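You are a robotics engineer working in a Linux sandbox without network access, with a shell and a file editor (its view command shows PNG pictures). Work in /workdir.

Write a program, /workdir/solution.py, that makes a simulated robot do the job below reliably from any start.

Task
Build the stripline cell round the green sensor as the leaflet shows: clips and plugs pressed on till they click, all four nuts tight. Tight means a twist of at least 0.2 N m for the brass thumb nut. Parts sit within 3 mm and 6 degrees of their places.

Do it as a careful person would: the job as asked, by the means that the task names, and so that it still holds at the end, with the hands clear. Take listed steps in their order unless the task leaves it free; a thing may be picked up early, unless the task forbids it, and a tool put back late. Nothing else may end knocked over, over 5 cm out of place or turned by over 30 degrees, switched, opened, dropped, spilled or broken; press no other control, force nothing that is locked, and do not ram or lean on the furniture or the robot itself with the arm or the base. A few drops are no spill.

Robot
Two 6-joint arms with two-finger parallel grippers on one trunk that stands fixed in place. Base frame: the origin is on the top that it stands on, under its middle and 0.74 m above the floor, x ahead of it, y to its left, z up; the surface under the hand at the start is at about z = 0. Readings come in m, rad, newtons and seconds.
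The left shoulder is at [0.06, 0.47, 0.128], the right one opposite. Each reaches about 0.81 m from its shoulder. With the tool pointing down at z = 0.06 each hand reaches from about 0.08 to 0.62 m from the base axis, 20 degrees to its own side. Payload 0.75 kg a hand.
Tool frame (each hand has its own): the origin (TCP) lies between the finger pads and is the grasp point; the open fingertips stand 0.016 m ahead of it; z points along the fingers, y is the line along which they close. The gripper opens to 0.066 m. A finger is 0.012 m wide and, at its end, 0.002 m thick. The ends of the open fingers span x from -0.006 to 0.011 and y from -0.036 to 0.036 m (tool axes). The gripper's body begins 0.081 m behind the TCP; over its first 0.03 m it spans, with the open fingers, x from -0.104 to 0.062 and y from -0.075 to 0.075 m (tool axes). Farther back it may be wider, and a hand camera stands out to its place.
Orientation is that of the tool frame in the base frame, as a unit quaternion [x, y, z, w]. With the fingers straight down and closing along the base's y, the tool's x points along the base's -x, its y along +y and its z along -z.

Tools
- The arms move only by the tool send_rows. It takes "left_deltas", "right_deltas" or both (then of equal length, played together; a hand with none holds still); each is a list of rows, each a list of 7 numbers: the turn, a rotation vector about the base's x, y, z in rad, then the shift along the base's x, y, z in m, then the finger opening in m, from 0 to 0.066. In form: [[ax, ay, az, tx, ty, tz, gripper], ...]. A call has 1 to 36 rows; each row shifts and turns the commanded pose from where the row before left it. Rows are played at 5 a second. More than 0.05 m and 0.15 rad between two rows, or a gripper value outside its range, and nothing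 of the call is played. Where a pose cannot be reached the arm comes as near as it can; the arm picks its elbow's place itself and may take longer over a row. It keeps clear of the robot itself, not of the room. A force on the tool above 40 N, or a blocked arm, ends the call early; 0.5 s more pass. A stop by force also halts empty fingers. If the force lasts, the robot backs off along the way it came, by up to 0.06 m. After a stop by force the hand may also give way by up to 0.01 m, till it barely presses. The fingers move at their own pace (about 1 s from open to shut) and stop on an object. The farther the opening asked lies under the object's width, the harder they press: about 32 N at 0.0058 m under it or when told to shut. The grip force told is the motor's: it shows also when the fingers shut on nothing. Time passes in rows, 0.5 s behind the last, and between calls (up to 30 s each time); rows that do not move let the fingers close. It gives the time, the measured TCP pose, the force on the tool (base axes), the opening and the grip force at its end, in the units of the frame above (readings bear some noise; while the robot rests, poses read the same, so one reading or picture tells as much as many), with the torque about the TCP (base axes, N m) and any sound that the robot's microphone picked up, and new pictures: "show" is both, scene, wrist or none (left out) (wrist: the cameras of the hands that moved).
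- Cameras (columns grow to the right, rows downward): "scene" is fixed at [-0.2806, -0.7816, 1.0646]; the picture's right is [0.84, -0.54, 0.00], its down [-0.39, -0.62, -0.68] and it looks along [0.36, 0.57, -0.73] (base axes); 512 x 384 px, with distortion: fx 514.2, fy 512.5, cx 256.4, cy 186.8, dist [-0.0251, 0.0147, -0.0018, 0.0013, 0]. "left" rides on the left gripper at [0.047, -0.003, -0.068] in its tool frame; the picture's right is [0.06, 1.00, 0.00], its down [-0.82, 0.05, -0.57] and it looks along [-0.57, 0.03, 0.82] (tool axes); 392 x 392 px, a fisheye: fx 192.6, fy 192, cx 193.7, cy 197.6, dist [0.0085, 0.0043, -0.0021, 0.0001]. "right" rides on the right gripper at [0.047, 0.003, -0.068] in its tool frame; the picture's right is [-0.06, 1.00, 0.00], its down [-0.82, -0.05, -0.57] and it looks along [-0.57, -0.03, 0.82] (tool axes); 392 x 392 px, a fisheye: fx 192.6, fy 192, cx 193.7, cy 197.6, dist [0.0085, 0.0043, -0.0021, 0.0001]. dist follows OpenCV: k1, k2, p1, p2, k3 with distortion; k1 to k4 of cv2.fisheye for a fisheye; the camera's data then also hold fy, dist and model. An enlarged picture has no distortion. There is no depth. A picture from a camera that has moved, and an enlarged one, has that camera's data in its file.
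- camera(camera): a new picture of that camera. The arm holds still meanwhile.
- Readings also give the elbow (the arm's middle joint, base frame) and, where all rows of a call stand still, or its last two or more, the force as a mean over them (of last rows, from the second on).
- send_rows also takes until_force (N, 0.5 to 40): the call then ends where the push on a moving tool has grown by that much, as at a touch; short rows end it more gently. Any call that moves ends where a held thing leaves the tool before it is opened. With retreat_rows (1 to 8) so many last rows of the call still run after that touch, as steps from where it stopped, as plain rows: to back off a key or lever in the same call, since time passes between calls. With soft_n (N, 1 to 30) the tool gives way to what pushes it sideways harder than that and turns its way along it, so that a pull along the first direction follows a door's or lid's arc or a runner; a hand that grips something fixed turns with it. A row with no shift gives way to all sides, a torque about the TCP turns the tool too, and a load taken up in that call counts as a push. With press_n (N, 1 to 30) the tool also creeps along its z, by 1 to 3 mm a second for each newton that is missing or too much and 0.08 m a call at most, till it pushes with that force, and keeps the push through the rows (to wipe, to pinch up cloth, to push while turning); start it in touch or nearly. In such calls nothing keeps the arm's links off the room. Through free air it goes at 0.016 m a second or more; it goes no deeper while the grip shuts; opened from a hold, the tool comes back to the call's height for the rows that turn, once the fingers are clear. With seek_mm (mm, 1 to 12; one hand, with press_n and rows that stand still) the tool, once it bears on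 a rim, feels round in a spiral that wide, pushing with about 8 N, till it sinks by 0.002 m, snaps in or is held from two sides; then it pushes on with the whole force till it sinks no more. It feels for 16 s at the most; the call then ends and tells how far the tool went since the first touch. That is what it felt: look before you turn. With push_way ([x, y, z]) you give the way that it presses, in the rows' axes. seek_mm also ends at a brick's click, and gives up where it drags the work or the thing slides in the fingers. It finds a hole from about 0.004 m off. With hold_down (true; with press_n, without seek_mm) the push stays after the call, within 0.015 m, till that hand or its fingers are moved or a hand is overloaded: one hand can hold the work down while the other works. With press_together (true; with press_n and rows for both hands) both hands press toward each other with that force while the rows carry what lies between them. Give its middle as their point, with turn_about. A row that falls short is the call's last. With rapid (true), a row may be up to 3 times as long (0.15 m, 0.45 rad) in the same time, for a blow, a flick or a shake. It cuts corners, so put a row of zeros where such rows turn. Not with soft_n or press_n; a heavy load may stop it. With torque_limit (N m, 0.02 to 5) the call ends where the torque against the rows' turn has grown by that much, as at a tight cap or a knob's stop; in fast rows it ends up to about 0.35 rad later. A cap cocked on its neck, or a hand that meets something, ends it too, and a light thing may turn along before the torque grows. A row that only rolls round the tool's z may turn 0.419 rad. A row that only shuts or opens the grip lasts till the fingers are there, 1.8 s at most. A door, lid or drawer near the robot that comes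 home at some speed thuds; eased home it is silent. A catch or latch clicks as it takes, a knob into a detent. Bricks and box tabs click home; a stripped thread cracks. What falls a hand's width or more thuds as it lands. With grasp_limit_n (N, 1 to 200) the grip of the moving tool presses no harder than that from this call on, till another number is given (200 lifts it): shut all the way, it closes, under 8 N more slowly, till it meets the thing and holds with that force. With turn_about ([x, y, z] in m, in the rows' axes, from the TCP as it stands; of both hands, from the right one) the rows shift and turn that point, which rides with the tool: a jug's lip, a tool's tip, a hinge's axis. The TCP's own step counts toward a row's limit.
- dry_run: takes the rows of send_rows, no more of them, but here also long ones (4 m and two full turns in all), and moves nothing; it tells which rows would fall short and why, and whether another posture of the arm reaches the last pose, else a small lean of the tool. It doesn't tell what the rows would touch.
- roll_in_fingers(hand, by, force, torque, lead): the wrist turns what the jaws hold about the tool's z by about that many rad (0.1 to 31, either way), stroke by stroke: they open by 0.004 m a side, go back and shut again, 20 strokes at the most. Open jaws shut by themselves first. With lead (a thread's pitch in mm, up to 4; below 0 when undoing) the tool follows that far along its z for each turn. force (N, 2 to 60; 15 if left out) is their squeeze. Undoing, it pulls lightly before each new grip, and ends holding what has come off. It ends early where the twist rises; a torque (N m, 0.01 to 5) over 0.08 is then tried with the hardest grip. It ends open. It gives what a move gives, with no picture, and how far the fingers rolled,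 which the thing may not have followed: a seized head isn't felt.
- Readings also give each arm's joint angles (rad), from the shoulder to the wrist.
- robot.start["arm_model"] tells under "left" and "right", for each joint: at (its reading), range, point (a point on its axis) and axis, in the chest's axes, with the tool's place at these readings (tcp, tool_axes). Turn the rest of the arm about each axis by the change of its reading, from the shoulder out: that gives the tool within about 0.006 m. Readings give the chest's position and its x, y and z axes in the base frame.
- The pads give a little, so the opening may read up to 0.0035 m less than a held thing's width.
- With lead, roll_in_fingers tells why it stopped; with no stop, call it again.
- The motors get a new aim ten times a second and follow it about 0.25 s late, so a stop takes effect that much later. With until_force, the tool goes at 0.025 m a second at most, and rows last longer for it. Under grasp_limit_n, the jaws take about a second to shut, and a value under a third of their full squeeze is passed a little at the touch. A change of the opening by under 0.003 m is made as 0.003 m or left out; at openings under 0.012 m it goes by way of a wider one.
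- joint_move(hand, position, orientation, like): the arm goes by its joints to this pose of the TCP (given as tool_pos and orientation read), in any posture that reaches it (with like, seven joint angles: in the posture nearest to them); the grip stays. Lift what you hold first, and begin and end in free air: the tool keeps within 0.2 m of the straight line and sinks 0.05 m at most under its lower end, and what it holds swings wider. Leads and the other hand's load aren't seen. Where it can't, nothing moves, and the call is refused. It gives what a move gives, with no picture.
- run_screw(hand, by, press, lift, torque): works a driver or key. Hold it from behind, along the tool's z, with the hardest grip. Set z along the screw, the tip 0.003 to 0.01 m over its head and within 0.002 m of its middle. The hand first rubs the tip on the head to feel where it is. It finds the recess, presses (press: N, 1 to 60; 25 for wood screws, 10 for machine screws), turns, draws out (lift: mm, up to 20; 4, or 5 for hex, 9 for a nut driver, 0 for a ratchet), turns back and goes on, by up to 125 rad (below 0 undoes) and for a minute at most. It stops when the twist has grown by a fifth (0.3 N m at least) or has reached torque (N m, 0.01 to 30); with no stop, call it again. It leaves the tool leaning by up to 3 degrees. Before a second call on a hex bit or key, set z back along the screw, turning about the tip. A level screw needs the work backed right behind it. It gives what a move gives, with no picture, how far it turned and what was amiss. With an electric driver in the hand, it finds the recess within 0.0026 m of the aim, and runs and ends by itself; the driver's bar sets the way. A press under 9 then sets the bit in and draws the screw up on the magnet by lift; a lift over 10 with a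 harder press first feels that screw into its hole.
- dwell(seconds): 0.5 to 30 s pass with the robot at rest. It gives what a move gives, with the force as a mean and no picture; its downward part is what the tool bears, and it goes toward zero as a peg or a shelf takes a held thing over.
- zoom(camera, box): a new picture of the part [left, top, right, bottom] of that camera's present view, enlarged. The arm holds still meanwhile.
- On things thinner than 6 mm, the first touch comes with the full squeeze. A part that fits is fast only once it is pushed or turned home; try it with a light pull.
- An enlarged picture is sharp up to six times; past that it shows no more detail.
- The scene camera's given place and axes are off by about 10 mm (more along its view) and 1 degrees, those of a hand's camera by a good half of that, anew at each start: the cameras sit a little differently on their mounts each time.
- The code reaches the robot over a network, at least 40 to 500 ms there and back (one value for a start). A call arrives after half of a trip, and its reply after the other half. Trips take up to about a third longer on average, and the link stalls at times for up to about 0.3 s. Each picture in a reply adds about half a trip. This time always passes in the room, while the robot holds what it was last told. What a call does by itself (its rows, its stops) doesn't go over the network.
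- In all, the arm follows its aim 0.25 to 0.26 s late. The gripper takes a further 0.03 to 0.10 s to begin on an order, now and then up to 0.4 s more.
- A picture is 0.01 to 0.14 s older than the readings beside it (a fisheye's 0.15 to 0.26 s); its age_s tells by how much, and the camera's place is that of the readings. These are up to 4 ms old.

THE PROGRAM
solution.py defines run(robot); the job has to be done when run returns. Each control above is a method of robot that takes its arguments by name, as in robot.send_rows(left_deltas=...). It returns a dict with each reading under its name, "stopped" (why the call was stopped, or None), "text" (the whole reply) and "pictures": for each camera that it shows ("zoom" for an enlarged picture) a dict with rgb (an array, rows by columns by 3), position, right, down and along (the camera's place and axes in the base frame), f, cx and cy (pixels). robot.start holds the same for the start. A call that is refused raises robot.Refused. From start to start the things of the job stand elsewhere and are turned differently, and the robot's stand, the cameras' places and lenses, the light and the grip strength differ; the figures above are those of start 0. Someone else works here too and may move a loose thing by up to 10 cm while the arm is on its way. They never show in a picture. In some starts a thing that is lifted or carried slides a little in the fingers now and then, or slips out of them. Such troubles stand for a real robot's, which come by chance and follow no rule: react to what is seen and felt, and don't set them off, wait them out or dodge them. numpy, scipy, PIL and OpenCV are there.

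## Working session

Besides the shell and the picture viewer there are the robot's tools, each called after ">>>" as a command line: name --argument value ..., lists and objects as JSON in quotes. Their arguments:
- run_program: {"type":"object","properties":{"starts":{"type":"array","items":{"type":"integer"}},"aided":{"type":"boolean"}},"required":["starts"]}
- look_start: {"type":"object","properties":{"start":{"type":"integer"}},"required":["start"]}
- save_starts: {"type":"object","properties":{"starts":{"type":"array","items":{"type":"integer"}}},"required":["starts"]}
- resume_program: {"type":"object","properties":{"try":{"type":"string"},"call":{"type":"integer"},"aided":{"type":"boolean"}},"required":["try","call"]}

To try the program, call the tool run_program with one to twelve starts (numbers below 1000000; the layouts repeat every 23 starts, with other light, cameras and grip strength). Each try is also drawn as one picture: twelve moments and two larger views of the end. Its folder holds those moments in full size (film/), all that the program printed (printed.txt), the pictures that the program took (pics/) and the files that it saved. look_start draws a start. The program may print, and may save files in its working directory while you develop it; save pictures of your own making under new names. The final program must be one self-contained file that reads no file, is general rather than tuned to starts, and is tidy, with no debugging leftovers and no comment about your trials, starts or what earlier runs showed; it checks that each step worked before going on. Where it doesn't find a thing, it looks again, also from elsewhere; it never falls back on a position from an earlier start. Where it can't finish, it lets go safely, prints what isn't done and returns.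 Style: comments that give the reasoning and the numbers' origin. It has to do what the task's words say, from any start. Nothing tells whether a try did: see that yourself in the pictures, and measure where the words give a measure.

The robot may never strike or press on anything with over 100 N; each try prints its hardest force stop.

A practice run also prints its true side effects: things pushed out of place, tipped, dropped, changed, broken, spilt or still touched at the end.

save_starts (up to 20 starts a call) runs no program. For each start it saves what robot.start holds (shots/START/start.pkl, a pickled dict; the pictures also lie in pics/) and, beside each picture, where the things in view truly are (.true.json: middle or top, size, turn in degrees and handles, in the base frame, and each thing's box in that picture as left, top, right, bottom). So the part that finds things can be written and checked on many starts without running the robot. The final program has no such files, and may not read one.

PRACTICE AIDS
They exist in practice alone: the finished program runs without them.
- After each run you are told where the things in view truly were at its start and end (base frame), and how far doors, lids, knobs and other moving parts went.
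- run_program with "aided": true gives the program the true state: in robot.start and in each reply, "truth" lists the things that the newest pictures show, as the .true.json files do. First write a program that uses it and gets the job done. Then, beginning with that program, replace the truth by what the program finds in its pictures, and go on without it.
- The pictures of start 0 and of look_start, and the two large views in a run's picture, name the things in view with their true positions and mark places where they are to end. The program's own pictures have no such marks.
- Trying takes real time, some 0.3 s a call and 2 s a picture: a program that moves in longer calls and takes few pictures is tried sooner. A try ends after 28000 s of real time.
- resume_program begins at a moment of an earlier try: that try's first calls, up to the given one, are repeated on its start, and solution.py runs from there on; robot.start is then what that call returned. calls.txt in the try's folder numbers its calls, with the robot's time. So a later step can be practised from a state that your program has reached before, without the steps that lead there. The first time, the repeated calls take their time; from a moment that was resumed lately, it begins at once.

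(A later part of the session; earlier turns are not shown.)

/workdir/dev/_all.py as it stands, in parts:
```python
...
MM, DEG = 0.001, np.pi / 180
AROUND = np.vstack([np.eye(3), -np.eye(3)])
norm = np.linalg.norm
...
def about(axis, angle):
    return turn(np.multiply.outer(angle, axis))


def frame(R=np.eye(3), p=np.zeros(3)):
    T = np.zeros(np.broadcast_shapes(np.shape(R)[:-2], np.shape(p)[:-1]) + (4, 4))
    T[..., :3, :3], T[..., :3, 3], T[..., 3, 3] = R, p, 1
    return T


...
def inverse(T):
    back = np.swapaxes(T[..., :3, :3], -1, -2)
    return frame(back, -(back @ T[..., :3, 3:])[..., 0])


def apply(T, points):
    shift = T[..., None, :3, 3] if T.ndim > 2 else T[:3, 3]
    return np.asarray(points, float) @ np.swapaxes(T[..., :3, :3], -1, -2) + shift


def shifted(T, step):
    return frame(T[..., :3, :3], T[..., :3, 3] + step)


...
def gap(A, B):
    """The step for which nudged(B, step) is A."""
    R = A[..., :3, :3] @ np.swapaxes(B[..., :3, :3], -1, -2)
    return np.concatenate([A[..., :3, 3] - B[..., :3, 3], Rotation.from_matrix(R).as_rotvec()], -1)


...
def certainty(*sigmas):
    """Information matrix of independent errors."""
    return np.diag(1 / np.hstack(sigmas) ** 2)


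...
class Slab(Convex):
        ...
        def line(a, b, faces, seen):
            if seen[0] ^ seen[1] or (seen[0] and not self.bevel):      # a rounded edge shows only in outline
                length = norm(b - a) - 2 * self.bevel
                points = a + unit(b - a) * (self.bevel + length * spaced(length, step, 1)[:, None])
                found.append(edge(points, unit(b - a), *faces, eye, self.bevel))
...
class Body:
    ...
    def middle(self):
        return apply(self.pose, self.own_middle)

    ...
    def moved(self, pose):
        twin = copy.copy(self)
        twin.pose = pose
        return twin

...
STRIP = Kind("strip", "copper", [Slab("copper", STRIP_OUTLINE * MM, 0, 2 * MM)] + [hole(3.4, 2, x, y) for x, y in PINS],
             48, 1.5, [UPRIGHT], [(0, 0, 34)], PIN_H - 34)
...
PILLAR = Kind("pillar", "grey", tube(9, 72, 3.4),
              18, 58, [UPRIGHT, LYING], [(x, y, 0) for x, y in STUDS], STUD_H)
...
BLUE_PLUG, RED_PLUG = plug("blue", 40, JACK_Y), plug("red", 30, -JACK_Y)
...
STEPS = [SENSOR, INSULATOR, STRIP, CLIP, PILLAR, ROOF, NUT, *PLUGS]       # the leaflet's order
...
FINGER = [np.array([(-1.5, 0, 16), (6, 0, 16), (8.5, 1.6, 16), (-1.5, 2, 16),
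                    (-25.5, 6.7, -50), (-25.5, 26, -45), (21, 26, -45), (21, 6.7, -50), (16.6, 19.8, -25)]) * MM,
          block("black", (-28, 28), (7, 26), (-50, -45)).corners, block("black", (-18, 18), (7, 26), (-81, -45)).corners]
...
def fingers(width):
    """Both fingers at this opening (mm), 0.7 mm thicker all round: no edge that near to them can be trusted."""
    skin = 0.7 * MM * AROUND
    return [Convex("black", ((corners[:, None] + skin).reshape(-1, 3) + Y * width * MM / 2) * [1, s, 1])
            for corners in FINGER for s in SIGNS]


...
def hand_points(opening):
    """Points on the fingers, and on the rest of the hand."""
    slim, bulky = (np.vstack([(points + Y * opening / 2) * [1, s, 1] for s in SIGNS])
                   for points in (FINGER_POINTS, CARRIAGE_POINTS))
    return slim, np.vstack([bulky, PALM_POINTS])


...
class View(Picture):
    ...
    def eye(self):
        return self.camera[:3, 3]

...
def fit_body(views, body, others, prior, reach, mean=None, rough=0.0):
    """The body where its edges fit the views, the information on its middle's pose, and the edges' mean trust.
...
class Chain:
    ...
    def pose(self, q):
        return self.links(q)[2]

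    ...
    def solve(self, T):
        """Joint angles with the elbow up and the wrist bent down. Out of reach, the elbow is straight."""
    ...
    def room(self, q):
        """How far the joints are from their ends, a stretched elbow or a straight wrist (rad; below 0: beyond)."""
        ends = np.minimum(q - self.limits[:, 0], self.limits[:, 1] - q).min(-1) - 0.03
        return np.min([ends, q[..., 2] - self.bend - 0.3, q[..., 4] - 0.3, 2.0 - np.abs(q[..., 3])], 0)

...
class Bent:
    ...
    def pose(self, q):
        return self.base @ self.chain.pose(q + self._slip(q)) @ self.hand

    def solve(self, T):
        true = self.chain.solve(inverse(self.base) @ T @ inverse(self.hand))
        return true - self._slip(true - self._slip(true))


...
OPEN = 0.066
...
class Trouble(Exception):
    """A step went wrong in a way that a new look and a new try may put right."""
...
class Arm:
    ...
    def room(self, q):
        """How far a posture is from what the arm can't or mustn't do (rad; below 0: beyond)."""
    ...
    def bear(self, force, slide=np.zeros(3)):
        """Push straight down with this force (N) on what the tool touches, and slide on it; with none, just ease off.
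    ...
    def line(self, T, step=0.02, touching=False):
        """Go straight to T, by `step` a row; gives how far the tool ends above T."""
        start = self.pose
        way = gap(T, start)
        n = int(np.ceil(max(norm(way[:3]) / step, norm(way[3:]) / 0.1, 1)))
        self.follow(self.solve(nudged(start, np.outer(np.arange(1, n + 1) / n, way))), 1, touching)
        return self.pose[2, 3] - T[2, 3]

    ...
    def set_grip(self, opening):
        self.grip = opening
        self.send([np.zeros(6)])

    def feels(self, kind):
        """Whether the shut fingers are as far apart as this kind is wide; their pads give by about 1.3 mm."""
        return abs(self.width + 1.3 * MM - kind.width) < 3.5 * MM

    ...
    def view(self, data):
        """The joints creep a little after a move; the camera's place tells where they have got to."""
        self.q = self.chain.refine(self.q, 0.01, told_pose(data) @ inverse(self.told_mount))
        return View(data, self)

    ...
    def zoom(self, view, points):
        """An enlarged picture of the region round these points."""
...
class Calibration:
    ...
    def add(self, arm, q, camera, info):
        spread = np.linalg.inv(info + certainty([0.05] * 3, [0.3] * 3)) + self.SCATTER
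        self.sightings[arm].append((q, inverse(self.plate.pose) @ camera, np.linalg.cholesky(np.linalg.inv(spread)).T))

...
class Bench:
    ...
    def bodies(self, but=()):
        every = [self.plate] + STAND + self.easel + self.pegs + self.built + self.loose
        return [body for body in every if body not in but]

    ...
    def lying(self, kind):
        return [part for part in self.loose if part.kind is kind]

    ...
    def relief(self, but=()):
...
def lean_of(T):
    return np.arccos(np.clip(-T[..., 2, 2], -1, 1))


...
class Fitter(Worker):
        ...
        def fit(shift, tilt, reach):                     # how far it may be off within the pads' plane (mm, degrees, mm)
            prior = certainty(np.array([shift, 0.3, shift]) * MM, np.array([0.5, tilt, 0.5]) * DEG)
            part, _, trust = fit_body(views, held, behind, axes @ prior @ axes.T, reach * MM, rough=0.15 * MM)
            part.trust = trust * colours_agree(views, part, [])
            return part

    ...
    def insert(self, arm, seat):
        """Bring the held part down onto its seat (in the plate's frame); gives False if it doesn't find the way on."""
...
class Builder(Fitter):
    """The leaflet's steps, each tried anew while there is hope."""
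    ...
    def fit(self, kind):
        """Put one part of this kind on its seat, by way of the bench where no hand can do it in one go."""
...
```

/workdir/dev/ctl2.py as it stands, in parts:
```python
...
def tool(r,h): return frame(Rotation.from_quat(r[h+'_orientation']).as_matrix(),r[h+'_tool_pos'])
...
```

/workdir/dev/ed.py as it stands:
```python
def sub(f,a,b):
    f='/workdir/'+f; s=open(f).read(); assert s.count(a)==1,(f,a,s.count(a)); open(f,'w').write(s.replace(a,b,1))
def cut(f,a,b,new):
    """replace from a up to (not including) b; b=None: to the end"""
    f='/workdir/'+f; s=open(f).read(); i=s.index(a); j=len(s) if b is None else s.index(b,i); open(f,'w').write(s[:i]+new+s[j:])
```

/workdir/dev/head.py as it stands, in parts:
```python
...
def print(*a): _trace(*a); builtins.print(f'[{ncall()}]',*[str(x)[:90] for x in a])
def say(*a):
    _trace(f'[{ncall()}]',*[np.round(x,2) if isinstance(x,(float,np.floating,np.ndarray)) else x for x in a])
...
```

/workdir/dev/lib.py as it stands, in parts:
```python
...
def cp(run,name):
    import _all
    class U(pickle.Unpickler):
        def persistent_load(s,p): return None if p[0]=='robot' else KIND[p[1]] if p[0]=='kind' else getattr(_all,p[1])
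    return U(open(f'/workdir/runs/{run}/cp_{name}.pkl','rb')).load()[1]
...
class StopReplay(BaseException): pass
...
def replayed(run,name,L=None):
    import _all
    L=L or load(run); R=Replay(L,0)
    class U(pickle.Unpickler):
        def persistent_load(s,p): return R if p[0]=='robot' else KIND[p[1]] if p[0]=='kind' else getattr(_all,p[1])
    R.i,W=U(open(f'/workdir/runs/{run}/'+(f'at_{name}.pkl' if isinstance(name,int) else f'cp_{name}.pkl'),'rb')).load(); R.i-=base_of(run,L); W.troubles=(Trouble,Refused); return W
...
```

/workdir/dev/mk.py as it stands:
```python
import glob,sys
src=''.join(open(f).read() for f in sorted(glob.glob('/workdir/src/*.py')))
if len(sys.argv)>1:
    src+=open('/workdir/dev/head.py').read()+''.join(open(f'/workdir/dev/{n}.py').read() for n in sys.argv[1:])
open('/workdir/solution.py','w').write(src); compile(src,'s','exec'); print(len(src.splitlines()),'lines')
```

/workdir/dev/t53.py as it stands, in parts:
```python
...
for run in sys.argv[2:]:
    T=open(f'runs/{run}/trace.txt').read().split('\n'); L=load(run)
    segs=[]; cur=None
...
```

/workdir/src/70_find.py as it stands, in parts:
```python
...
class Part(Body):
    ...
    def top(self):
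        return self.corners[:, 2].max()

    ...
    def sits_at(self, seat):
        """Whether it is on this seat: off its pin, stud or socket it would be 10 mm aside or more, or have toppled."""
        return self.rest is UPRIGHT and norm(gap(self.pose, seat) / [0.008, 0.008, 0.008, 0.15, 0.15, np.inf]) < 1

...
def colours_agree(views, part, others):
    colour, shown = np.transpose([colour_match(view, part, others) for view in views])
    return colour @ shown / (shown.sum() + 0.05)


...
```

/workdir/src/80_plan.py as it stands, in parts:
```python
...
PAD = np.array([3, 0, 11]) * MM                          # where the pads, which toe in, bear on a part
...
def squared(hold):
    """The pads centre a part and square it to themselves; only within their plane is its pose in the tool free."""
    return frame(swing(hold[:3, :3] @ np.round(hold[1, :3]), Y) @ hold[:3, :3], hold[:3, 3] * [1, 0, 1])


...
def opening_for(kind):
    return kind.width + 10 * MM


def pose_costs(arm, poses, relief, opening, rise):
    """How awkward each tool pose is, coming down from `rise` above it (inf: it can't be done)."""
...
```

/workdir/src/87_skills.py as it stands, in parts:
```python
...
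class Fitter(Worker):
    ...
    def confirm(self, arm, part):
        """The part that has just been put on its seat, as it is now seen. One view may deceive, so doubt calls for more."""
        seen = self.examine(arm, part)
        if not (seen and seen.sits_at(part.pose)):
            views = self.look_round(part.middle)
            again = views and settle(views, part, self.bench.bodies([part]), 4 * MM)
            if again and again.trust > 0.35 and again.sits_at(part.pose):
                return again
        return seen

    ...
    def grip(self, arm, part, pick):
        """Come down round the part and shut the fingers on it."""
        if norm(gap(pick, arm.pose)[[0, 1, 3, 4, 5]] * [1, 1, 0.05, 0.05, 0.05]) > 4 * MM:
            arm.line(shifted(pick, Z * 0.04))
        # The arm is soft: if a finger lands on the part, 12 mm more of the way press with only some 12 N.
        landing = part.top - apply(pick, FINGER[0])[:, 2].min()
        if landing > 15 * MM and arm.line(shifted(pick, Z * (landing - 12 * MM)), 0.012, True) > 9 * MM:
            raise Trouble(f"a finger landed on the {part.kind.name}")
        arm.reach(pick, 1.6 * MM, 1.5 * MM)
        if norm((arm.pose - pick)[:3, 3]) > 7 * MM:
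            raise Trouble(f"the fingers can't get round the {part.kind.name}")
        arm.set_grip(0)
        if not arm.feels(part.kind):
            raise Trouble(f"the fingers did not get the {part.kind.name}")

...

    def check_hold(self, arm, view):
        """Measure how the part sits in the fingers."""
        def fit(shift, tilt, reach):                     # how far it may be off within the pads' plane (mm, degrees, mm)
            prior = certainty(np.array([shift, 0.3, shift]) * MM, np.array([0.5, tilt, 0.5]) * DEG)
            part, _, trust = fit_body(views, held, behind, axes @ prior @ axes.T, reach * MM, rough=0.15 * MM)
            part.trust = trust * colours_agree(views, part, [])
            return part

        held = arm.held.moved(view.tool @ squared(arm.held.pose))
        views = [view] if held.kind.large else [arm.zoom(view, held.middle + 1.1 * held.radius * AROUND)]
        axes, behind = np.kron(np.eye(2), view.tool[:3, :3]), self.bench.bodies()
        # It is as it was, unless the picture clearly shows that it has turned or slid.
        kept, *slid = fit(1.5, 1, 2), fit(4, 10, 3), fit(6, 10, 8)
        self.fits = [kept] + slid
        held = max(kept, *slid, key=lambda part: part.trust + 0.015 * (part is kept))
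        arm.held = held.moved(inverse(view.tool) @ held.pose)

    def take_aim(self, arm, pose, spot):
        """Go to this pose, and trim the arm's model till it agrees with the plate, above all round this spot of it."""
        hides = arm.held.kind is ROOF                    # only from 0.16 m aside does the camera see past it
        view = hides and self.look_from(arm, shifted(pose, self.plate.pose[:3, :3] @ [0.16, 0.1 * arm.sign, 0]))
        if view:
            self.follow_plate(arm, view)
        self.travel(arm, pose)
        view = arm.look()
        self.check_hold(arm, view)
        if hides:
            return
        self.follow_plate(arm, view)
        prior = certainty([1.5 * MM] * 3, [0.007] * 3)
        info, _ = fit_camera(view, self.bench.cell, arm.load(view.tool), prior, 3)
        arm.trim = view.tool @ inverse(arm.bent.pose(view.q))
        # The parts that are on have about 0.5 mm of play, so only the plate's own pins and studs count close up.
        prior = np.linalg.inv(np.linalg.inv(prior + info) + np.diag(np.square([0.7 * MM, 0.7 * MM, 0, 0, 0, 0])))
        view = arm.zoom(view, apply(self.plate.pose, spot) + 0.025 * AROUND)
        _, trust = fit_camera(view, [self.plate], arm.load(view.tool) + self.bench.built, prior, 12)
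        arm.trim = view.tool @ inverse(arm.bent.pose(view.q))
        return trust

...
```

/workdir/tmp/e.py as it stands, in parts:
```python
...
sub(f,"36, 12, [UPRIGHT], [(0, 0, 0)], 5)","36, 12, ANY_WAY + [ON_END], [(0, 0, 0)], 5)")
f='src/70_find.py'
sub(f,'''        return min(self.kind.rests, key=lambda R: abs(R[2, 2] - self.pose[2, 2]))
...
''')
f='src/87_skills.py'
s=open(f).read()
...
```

```bash
cd /workdir && cat src/80_plan.py; grep -B4 -A3 "can't get where" runs/052_*/trace.txt | cut -c10-170
```

```text
# ---------------------------------------------------------------------------------------------
# Choosing grips and ways

PAD = np.array([3, 0, 11]) * MM                          # where the pads, which toe in, bear on a part
SPINS = frame(about(Z, np.arange(24) * 15 * DEG))
HALF_TURNS = SPINS[::12]
STEEPEST = 56 * DEG                                      # farther from upright, the hand's cameras meet the bench


def lean_of(T):
    return np.arccos(np.clip(-T[..., 2, 2], -1, 1))


def grip_on(kind, tilt):
    """The tool's pose in the part's frame: closing across it, and tilted about that line from above its top."""
    across = about(Z, 0 if kind.round else np.pi / 2)
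    return frame(across @ about(Y, np.pi + tilt), Z * kind.hold) @ frame(p=-PAD)


def fingertips_at(point, leans):
    """Tool poses with the shut fingertips at this point, leaning by these angles (degrees) to all sides."""
    tips = frame(p=-FINGER[0][:2].mean(0))
    return np.concatenate([frame(p=point) @ SPINS @ frame(pointing(0, Y * lean * DEG)) @ tips for lean in leans])


def squared(hold):
    """The pads centre a part and square it to themselves; only within their plane is its pose in the tool free."""
    return frame(swing(hold[:3, :3] @ np.round(hold[1, :3]), Y) @ hold[:3, :3], hold[:3, 3] * [1, 0, 1])


def spins_of(part):
    """The turns about its own axis that leave the part as it is, and the line across it level."""
    return SPINS if part.kind.round and part.rest is not LYING else HALF_TURNS


def opening_for(kind):
    return kind.width + 10 * MM


def pose_costs(arm, poses, relief, opening, rise):
    """How awkward each tool pose is, coming down from `rise` above it (inf: it can't be done)."""
    q = arm.bent.solve(np.stack([poses, shifted(poses, Z * rise)]))
    room = arm.room(q).min(0)
    costs = np.full(len(poses), np.inf)
    chosen = np.flatnonzero((room > 0) & (lean_of(poses) < STEEPEST))
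    chosen = chosen[relief.clears(arm.link_points(q[0, chosen]), 0.05, 0.04)]
    slim, bulky = (apply(poses[chosen], points) for points in hand_points(opening))
    extra = (np.maximum(0.022 - arm.foot_room(q).min(0), 0) / 0.01) ** 2      # that room is known to about 10 mm
    for failed in arm.shunned:                           # a pose also counts for those below it
        extra += 3 * (norm(gap(poses, failed) / [0.02, 0.02, 0.08, 0.45, 0.45, 0.45], axis=-1) < 1)
    for aside, penalty in ((2, 2.0), (4, 0.8), (8, 0.25), (14, 0)):
        clear = relief.clears(slim, aside * MM, 1 * MM) & relief.clears(bulky, (aside + 6) * MM, (4 + aside) * MM)
        chosen, slim, bulky = chosen[clear], slim[clear], bulky[clear]
        costs[chosen] = penalty
    return costs + extra + 1.5 * lean_of(poses) ** 2 + 1.5 * np.maximum(0.25 - room, 0) + 0.1 * np.abs(q[0] - arm.q).max(1)


class Plan:
    """An arm takes the part, spun about its own axis by `spin`, with the tool at `grip`, and brings it to `goal`.

    That is a seat if the plan is `direct`, and else a place on the bench.
    """

    def __init__(self, cost, arm, part, spin, grip, goal):
        self.cost, self.arm, self.part, self.spin, self.grip, self.goal = cost, arm, part, spin, grip, goal
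        self.direct = True

    @property
    def start(self):
        return (self.part.levelled() if self.part.kind.round else self.part).pose @ self.spin

    @property
    def pick(self):
        return self.start @ self.grip


def cheapest(plans):
    return min(filter(None, plans), key=lambda plan: plan.cost, default=None)


def ways_to_take(arms, part, relief):
    """For each arm and tilt of the grip, the best way to take the part, as plans without a goal."""
    kind, ways = part.kind, []
    pose = (part.levelled() if kind.round else part).pose
    spins = spins_of(part)
    for tilt in (np.arange(-30, 31, 10) if kind.large else np.arange(-140, 141, 10)) * DEG:
        poses = pose @ spins @ grip_on(kind, tilt)
        if lean_of(poses).min() > STEEPEST:
            continue
        if kind is not STRIP:                            # only the strip, on its rest, can be reached round
            lowest = apply(poses, FINGER[0][:3])[..., 2].min(1)
            poses = shifted(poses, np.outer(np.maximum(part.bottom + 2.2 * MM - lowest, 0), Z))
        for arm in arms:
            costs = pose_costs(arm, poses, relief, opening_for(kind), 0.05)
            best = costs.argmin()
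            if np.isfinite(costs[best]):
                ways.append(Plan(costs[best], arm, part, spins[best], inverse(pose @ spins[best]) @ poses[best], None))
    return sorted(ways, key=lambda way: way.cost)


def best_plan(ways, goals, relief, rise):
    """The best of these ways that also brings the part to one of the goals, or None."""
    best = None
    for way in ways:
        if best and way.cost > best.cost:
            break
        costs = way.cost + pose_costs(way.arm, goals @ way.grip, relief, opening_for(way.part.kind), rise)
        if costs.min() < (best.cost if best else np.inf):
            best = Plan(costs.min(), way.arm, way.part, way.spin, way.grip, goals[costs.argmin()])
    return best


def route(arm, goal, relief, load):
    """Joint angles that lead to the tool pose `goal`: straight up, across and straight down. None if there are none."""
    points = np.vstack([*hand_points(max(arm.grip, arm.width)), load])
    points = points[np.unique(points // 0.008, axis=0, return_index=True)[1]]

    tightest = min(-0.1, arm.room(arm.q) - 0.02)

    def clear(q, margin):
        there = apply(arm.bent.pose(q), points)
        high = there[..., 2].min(-1) > 2.5 * margin      # over the parts that may not be where they were seen
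        return high & (arm.room(q) > tightest) & relief.clears(there, margin, margin) \
            & relief.clears(arm.link_points(q), 0.04 + margin, 0.03 + margin)

    def ladder(T):
        q = arm.solve(shifted(T, np.outer(np.arange(12) * 0.02, Z)))
        return q[:1 + np.cumprod(arm.room(q[1:]) > 0).sum()]

    def detours(a, b):
        yield []
        middle = (a + b) / 2
        for radius, height in ((0.35, 0.2), (0.45, 0.2), (0.3, 0.26), (0.22, 0.18)):
            spot = arm.chain.shoulder * [1, 1, 0] + about(Z, middle[0] * arm.chain.senses[0]) @ [radius, 0, height]
            yield [np.r_[arm.solve(frame(pointing(0), spot))[:5], middle[5]]]

    up, down = ladder(arm.pose), ladder(goal)
    for margin in (0.024, 0.014, 0.008):
        free_up, free_down = (np.flatnonzero(clear(steps, margin)) for steps in (up, down))
        paths = []
        for higher in range(0, 9, 2) if len(free_up) and len(free_down) else ():
            i, j = (free[min(higher, len(free) - 1)] for free in (free_up, free_down))
            paths += [(i, j, arm.joint_path([up[i], *via, down[j]])) for via in detours(up[i], down[j])]
        for i, j, across in sorted(paths, key=lambda path: path[0] + path[1] + len(path[2])):
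            if clear(np.linspace(np.vstack([up[i], across[:-1]]), across, 3)[1:].reshape(-1, 6), margin).all():
                # The arm cuts corners, so it waits a row at each.
                return np.vstack([up[1:i + 1], up[i:i + 1][:i], across, down[:j + 1][::-1][:j and None]])
    return None
start23/trace.txt-[763]     bear 17 [-1.1  1.5 -4.7] [-0.3  0.7  1.9] [ 3.2 -3.4 11.4]
start23/trace.txt-[764]     heard: snap
start23/trace.txt-[764]     bear 29 [-0.2  0.1 -2.2] [-1.   0.7 -0.5] [ 5.  -4.3 25.4]
start23/trace.txt-[767] CP red0 1299 2806
start23/trace.txt:Trouble: the left arm can't get where it is sent
start23/trace.txt-[767] TROUBLE above
start23/trace.txt-[769] CP red0 1303 2810
start23/trace.txt-[774]   seen red plug r [-1.3  1.1  3.1  0.4  2.5] 0.82 L 1.8

start25/trace.txt-[298]     at [-1.  -1.7 88.3] [ 1.  -5.4  1.4]
start25/trace.txt-[299]     bear 7 [-0.3  0.  -0.5] [-1.5 -1.6 87.8] [-2.6  7.6  7.1]
start25/trace.txt-[300]     bear 7 [ 0.1 -0.   0.1] [-1.5 -1.3 87.9] [-3.1 11.7  6.2]
start25/trace.txt-[301]   plate [0. 0. 0.] [0.76 0.76 0.76] trim [0. 0. 0. 0. 0. 0.] None
start25/trace.txt:Trouble: the left arm can't get where it is sent
start25/trace.txt-[301] TROUBLE above
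start25/trace.txt-[302] CP pillar2 522 1145
start25/trace.txt-[304] resync command go l [ 1. -2.  8. -1.  0. -0.] moved [ 0.  1. -1.  0. -0.  0.]

start34/trace.txt-[853] screw [ 0.22 -0.07] 38.9 39.36 8 8 11 13 30 32 23 16 19 13 12 9 24 33 38 42
start34/trace.txt-[853] CP blue0 1609 3364
start34/trace.txt-[856]   seen blue plug r [-0.6  1.   1.5  0.4  1. ] 0.83 L 1.29
start34/trace.txt-[856] take blue plug r to [0.13 0.19] 4.82 30 30 [0.047, -0.306, 0.01]
start34/trace.txt:Trouble: the right arm can't get where it is sent
start34/trace.txt-[861] TROUBLE above
start34/trace.txt-[863] CP blue0 1629 3381
start34/trace.txt-[867]   held [-0.8  0.1  0.6 -0.3] [0.78, 0.77, 0.78] w 16.4

start60/trace.txt-[892] screw [0.23 0.03] 38.54 38.61 12 5 9 9 45 38
start60/trace.txt-[892] CP blue0 1325 2880
start60/trace.txt-[895]   seen blue plug r [-2.3  1.2 -1.5 -0.   0.3] 0.82 L -0.92
start60/trace.txt-[895] take blue plug r to [0.18 0.1 ] 3.05 10 10 [0.22, -0.37, 0.008]
start60/trace.txt:Trouble: the right arm can't get where it is sent
start60/trace.txt-[902] TROUBLE above
start60/trace.txt-[904] CP blue0 1343 2896
start60/trace.txt-[907]   held [-0.9  0.2 -0.3  0.2] [0.78, 0.78, 0.78] w 15.5
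```

```bash
cd /workdir && cat > dev/t55.py <<'E'
import sys; sys.path.insert(0,'dev')
from lib import *
import _all
np.set_printoptions(precision=2,suppress=True,linewidth=200)
old=_all.route
def route(arm,goal,relief,load):
    r=old(arm,goal,relief,load)
    if r is None:
        print(' none',arm.side,'from',arm.pose[:3,3],round(lean_of(arm.pose)/DEG),'q',arm.q,'to',goal[:3,3],arm.solve(goal))
        for n,T in(('up',arm.pose),('down',goal)):
            q=arm.solve(shifted(T,np.outer(np.arange(12)*0.02,Z))); print('  ',n,arm.room(q),arm.chain.room(q)[:4])
        raise StopReplay()
    return r
_all.route=route
for run,n,k in(('052_start23',767,RED_PLUG),('052_start25',None,PILLAR),('052_start34',853,BLUE_PLUG),('052_start60',892,BLUE_PLUG)):
    if n is None: n=max(int(l[1:].split(']')[0]) for l in open(f'runs/{run}/trace.txt') if 'CP pillar2' in l and int(l[1:].split(']')[0])<301)
    W=replayed(run,n); print(run,n)
    try: W.fit(k)
    except (StopReplay,Trouble) as e: print('  ->',repr(e),W.robot.i)
E
python dev/t55.py; sed -n 1,88p src/50_kin.py | grep -n "def room" -A14
```

```text
052_start23 767
 none left from [0.18 0.13 0.09] 46 q [ 1.49 -0.14  2.47 -1.28  0.47 -1.28] to [0.38 0.44 0.24] [ 0.08 -0.12  1.68  0.03  1.59  0.1 ]
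   up [ 0.05 -0.12 -0.26 -0.38 -0.49 -0.57 -0.63 -0.68 -0.72 -0.74 -0.75 -0.74] [0.17 0.2  0.24 0.29]
   down [ 0.58  0.52  0.45  0.38  0.31  0.23  0.16  0.07 -0.02 -0.14 -0.33 -0.42] [0.58 0.52 0.45 0.38]
  -> StopReplay() 767
052_start25 270
 none left from [ 0.22 -0.07  0.18] 3 q [1.24 0.84 0.4  0.08 1.82 2.89] to [ 0.22 -0.07  0.2 ] [1.24 0.92 0.19 0.09 1.95 2.89]
   up [-0.1  -0.31 -0.31 -0.31 -0.31 -0.31 -0.31 -0.31 -0.31 -0.31 -0.31 -0.31] [-0.1  -0.31 -0.31 -0.31]
   down [-0.31 -0.31 -0.31 -0.31 -0.31 -0.31 -0.31 -0.31 -0.31 -0.31 -0.31 -0.31] [-0.31 -0.31 -0.31 -0.31]
  -> StopReplay() 301
052_start34 853
 none right from [ 0.04 -0.3   0.06] 30 q [ 2.08 -0.18  2.49 -0.34  1.25 -0.51] to [0.14 0.2  0.05] [ 1.53  0.97  0.68 -0.27  1.01 -2.57]
   up [0.52 0.62 0.66 0.68 0.61 0.54 0.47 0.4  0.33 0.27 0.21 0.14] [0.59 0.62 0.66 0.68]
   down [ 0.19  0.13  0.06 -0.04 -0.3  -0.3  -0.3  -0.3  -0.3  -0.3  -0.3  -0.3 ] [ 0.19  0.13  0.06 -0.04]
  -> StopReplay() 861
052_start60 892
 none right from [ 0.22 -0.37  0.06] 9 q [ 0.48 -0.29  2.48  0.1   1.13 -2.73] to [0.16 0.1  0.06] [ 1.34  0.99  0.54  0.18  1.68 -1.78]
   up [0.29 0.3  0.31 0.31 0.32 0.32 0.33 0.34 0.34 0.35 0.3  0.24] [0.29 0.3  0.31 0.31]
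   down [ 0.05 -0.05 -0.29 -0.29 -0.29 -0.29 -0.29 -0.29 -0.29 -0.29 -0.29 -0.29] [ 0.05 -0.05 -0.29 -0.29]
  -> StopReplay() 902
52:    def room(self, q):
53-        """How far the joints are from their ends, a stretched elbow or a straight wrist (rad; below 0: beyond)."""
54-        ends = np.minimum(q - self.limits[:, 0], self.limits[:, 1] - q).min(-1) - 0.03
55-        return np.min([ends, q[..., 2] - self.bend - 0.3, q[..., 4] - 0.3, 2.0 - np.abs(q[..., 3])], 0)
56-
57-    def refine(self, q, spread, read):
58-        """Joint angles that are known to within `spread`, refined by a tool pose that was read to 0.1 mm."""
59-        misses = gap(self.pose(q + 1e-5 * np.eye(7, 6, -1)), read) / np.repeat([0.08 * MM, 0.0008], 3)
60-        J = (misses[1:] - misses[0]).T / 1e-5
61-        return q - np.linalg.solve(J.T @ J + np.eye(6) / spread**2, J.T @ misses[0])
62-
63-
64-class Bent:
65-    """The arm as it truly is: the chain with its errors, which are learnt from views of the base plate."""
66-    # Standard deviations: joint zeros; the base's shift and tilt; joint scales; sag of the shoulder,
```

```bash
cd /workdir && cat > /tmp/e1.py <<'E'
import sys; sys.path.insert(0,'dev')
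from ed import *
f='src/87_skills.py'
cut(f,"    def check_hold(self","    def take_aim(",'''    def check_hold(self, arm, view):
        """Measure how the part sits in the fingers."""
        def fit(swung, shift, tilt, reach):              # how far it may be off within the pads' plane (mm, degrees, mm)
            start = held.moved(view.tool @ frame(about(Y, swung * DEG), PAD) @ frame(p=-PAD) @ held.pose)
            prior = certainty(np.array([shift, 0.3, shift]) * MM, np.array([0.5, tilt, 0.5]) * DEG)
            part, _, trust = fit_body(views, start, behind, axes @ prior @ axes.T, reach * MM, rough=0.15 * MM)
            part.trust = trust * colours_agree(views, part, [])
            return part

        held = arm.held.moved(squared(arm.held.pose))
        views = [view] if held.kind.large else [arm.zoom(view, apply(view.tool, held.middle) + 1.1 * held.radius * AROUND)]
        axes, behind = np.kron(np.eye(2), view.tool[:3, :3]), self.bench.bodies()
        # It is as it was, unless the picture clearly shows that it has turned or slid.
        kept, *slid = fit(0, 1.5, 1, 2), fit(0, 4, 10, 3), fit(0, 6, 10, 8)
        best = max(kept, *slid, key=lambda part: part.trust + 0.015 * (part is kept))
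        if best.trust < 0.55:                            # a fit doesn't find its way across more than about 20 degrees
            swung = [fit(angle, 4, 10, 4) for angle in (-50, -25, 25, 50)]
            best = max(best, *swung, key=lambda part: part.trust + 0.08 * (part is best))
        self.fits = [kept] + slid + [best]
        arm.held = best.moved(inverse(view.tool) @ best.pose)
        if norm(gap(arm.held.pose, held.pose)[3:]) > 15 * DEG:      # the hand would have to lean where it may have no room
            raise Trouble(f"the {held.kind.name} has turned in the fingers")

''')
sub(f,'''        if not (seen and seen.sits_at(part.pose)):
            views = self.look_round''','''        if not (seen and seen.trust > 0.4 and seen.sits_at(part.pose)):
            views = self.look_round''')
sub(f,'''        arm.set_grip(0)
        if not arm.feels(part.kind):
            raise Trouble(f"the fingers did not get''','''        if part.kind is STRIP and landing < STRIP_THICKNESS:      # not reached round: the fingertips have to touch down
            arm.line(shifted(pick, Z * -4 * MM), 4 * MM, True)
            arm.bear(3)
        arm.set_grip(0)
        if not arm.feels(part.kind):
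            raise Trouble(f"the fingers did not get''')
sub(f,"landing < STRIP_THICKNESS:","landing < 3 * MM:")
sub('src/70_find.py',"[0.008, 0.008, 0.008, 0.15, 0.15, np.inf]","[0.007, 0.007, 0.007, 0.15, 0.15, np.inf]")
sub('src/80_plan.py','''        if kind is not STRIP:                            # only the strip, on its rest, can be reached round
            lowest = apply(poses, FINGER[0][:3])[..., 2].min(1)
            poses = shifted(poses, np.outer(np.maximum(part.bottom + 2.2 * MM - lowest, 0), Z))
''','''        tips, floor = apply(poses, FINGER[0][:3]), part.bottom + 2.2 * MM
        if kind is STRIP:                                # on its rest it can be reached round; off it, 2 mm of edge must do
            floor = min(relief.top(part.middle, 0.04 ), part.bottom) + 1.1 * MM
        poses = shifted(poses, np.outer(np.maximum(floor - tips[..., 2].min(1), 0), Z))
''')
E
python /tmp/e1.py; python - <<'E'
import sys; sys.path.insert(0,'/workdir/dev')
from lib import *
for r in (23,24,25):
    W=cp(f'052_start{r}','strip0'); s=W.bench.lying(STRIP)[0]; R=W.bench.relief([s])
    print(s.middle,s.bottom,s.top)
    for y in (0,0.02,0.04,0.06): print((R.top(apply(s.pose,np.c_[np.arange(-0.05,0.051,0.01),np.full(11,y),np.zeros(11)]))/MM).round())
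E
```

```text
[0.377  0.1256 0.0151] 0.011371769466371084 0.018827486655083665
[0. 0. 0. 0. 0. 0. 0. 0. 0. 0. 0.]
[0. 0. 0. 0. 0. 0. 0. 0. 0. 0. 0.]
[0. 0. 0. 0. 0. 0. 0. 0. 0. 0. 0.]
[0. 0. 0. 0. 0. 0. 0. 0. 0. 0. 0.]
[0.4522 0.1141 0.0145] 0.011461971945620306 0.017466445786668228
[ 0.  0.  0. 11.  0.  0.  0.  0.  0.  0.  0.]
[0. 0. 0. 0. 0. 0. 0. 0. 0. 0. 0.]
[0. 0. 0. 0. 0. 0. 0. 0. 0. 0. 0.]
[0. 0. 0. 0. 0. 0. 0. 0. 0. 0. 0.]
[0.4698 0.109  0.0132] 0.009812539998731721 0.016587367585176524
[0. 0. 0. 0. 0. 0. 0. 0. 0. 0. 0.]
[0. 0. 0. 0. 0. 0. 0. 0. 0. 0. 0.]
[0. 0. 0. 0. 0. 0. 0. 0. 0. 0. 0.]
[0. 0. 0. 0. 0. 0. 0. 0. 0. 0. 0.]
```

```bash
cd /workdir && cat > /tmp/e2.py <<'E'
import sys; sys.path.insert(0,'dev')
from ed import *
cut('src/80_plan.py',"        tips, floor = apply(poses","        for arm in arms:\n            costs = pose_costs(arm, poses, relief, opening_for(kind), 0.05)",'''        slim = apply(poses, hand_points(opening_for(kind))[0])
        if kind is STRIP:                                # on its rest it can be reached round; off it, its edges must do
            floor = np.minimum(relief.top(slim, 2 * MM), part.bottom) + 1.1 * MM
        else:
            floor = part.bottom + 2.2 * MM
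        poses = shifted(poses, np.outer(np.maximum((floor - slim[..., 2]).max(1), 0), Z))
''')
sub('src/87_skills.py','''        if part.kind is STRIP and landing < 3 * MM:      # not reached round: the fingertips have to touch down
            arm.line(shifted(pick, Z * -4 * MM), 4 * MM, True)
            arm.bear(3)
''','''        if part.kind is STRIP and tips > part.middle[2] - 2 * MM:      # it lies flat, so the fingertips have to touch down
            arm.line(shifted(pick, Z * -4 * MM), 4 * MM, True)
            arm.bear(3)
''')
sub('src/87_skills.py','''        landing = part.top - apply(pick, FINGER[0])[:, 2].min()
''','''        tips = apply(pick, FINGER[0])[:, 2].min()
        landing = part.top - tips
''')
E
python /tmp/e2.py; grep -n "slim = apply" -B8 -A12 src/80_plan.py | sed -n 1,30p
cat > dev/butter2.py <<'E'
# stress test: drop the strip and the roof once (others now and then); end after the roof
import random
RND=random.Random(); DROPPED=set()
_follow=Arm.follow
def follow(a,path,rest=1,touching=False):
    key=a.held and (a.held.kind.name,FITS[0])
    if a.held and len(path)>9 and key not in DROPPED and not touching:
        DROPPED.add(key)
        if RND.random()<(1 if a.held.kind.large else 0.15):
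            _follow(a,path[:RND.randint(2,len(path))],0)
            say('DROP',a.held.kind.name,(a.pose@a.held.pose)[:3,3].round(3).tolist())
            a.set_grip(min(a.width+0.008,OPEN)); a.set_grip(0)
            raise Trouble('dropped')
    return _follow(a,path,rest,touching)
Arm.follow=follow
FITS=[0]
_fill=Builder.fill
def fill(W,k,n): FITS[0]=n; return _fill(W,k,n)
Builder.fill=fill
del STEPS[6:]
E
grep -n "STEPS" src/*.py | cut -c1-150
```

```text
84-    """For each arm and tilt of the grip, the best way to take the part, as plans without a goal."""
85-    kind, ways = part.kind, []
86-    pose = (part.levelled() if kind.round else part).pose
87-    spins = spins_of(part)
88-    for tilt in (np.arange(-30, 31, 10) if kind.large else np.arange(-140, 141, 10)) * DEG:
89-        poses = pose @ spins @ grip_on(kind, tilt)
90-        if lean_of(poses).min() > STEEPEST:
91-            continue
92:        slim = apply(poses, hand_points(opening_for(kind))[0])
93-        if kind is STRIP:                                # on its rest it can be reached round; off it, its edges must do
94-            floor = np.minimum(relief.top(slim, 2 * MM), part.bottom) + 1.1 * MM
95-        else:
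96-            floor = part.bottom + 2.2 * MM
97-        poses = shifted(poses, np.outer(np.maximum((floor - slim[..., 2]).max(1), 0), Z))
98-        for arm in arms:
99-            costs = pose_costs(arm, poses, relief, opening_for(kind), 0.05)
100-            best = costs.argmin()
101-            if np.isfinite(costs[best]):
102-                ways.append(Plan(costs[best], arm, part, spins[best], inverse(pose @ spins[best]) @ poses[best], None))
103-    return sorted(ways, key=lambda way: way.cost)
104-
src/35_parts.py:97:STEPS = [SENSOR, INSULATOR, STRIP, CLIP, PILLAR, ROOF, NUT, *PLUGS]       # the leaflet's order
src/90_run.py:102:        for kind in STEPS:
src/90_run.py:159:        print("Not done:", ", ".join(kind.name for kind in STEPS if kind not in builder.done))
```

```bash
cd /workdir && sed -i 's/tips > part.middle\[2\] - 2 \* MM:/tips > part.middle[2] - 4 * MM:/' src/87_skills.py
python dev/mk.py spies butter2
```

```text
2585 lines
```

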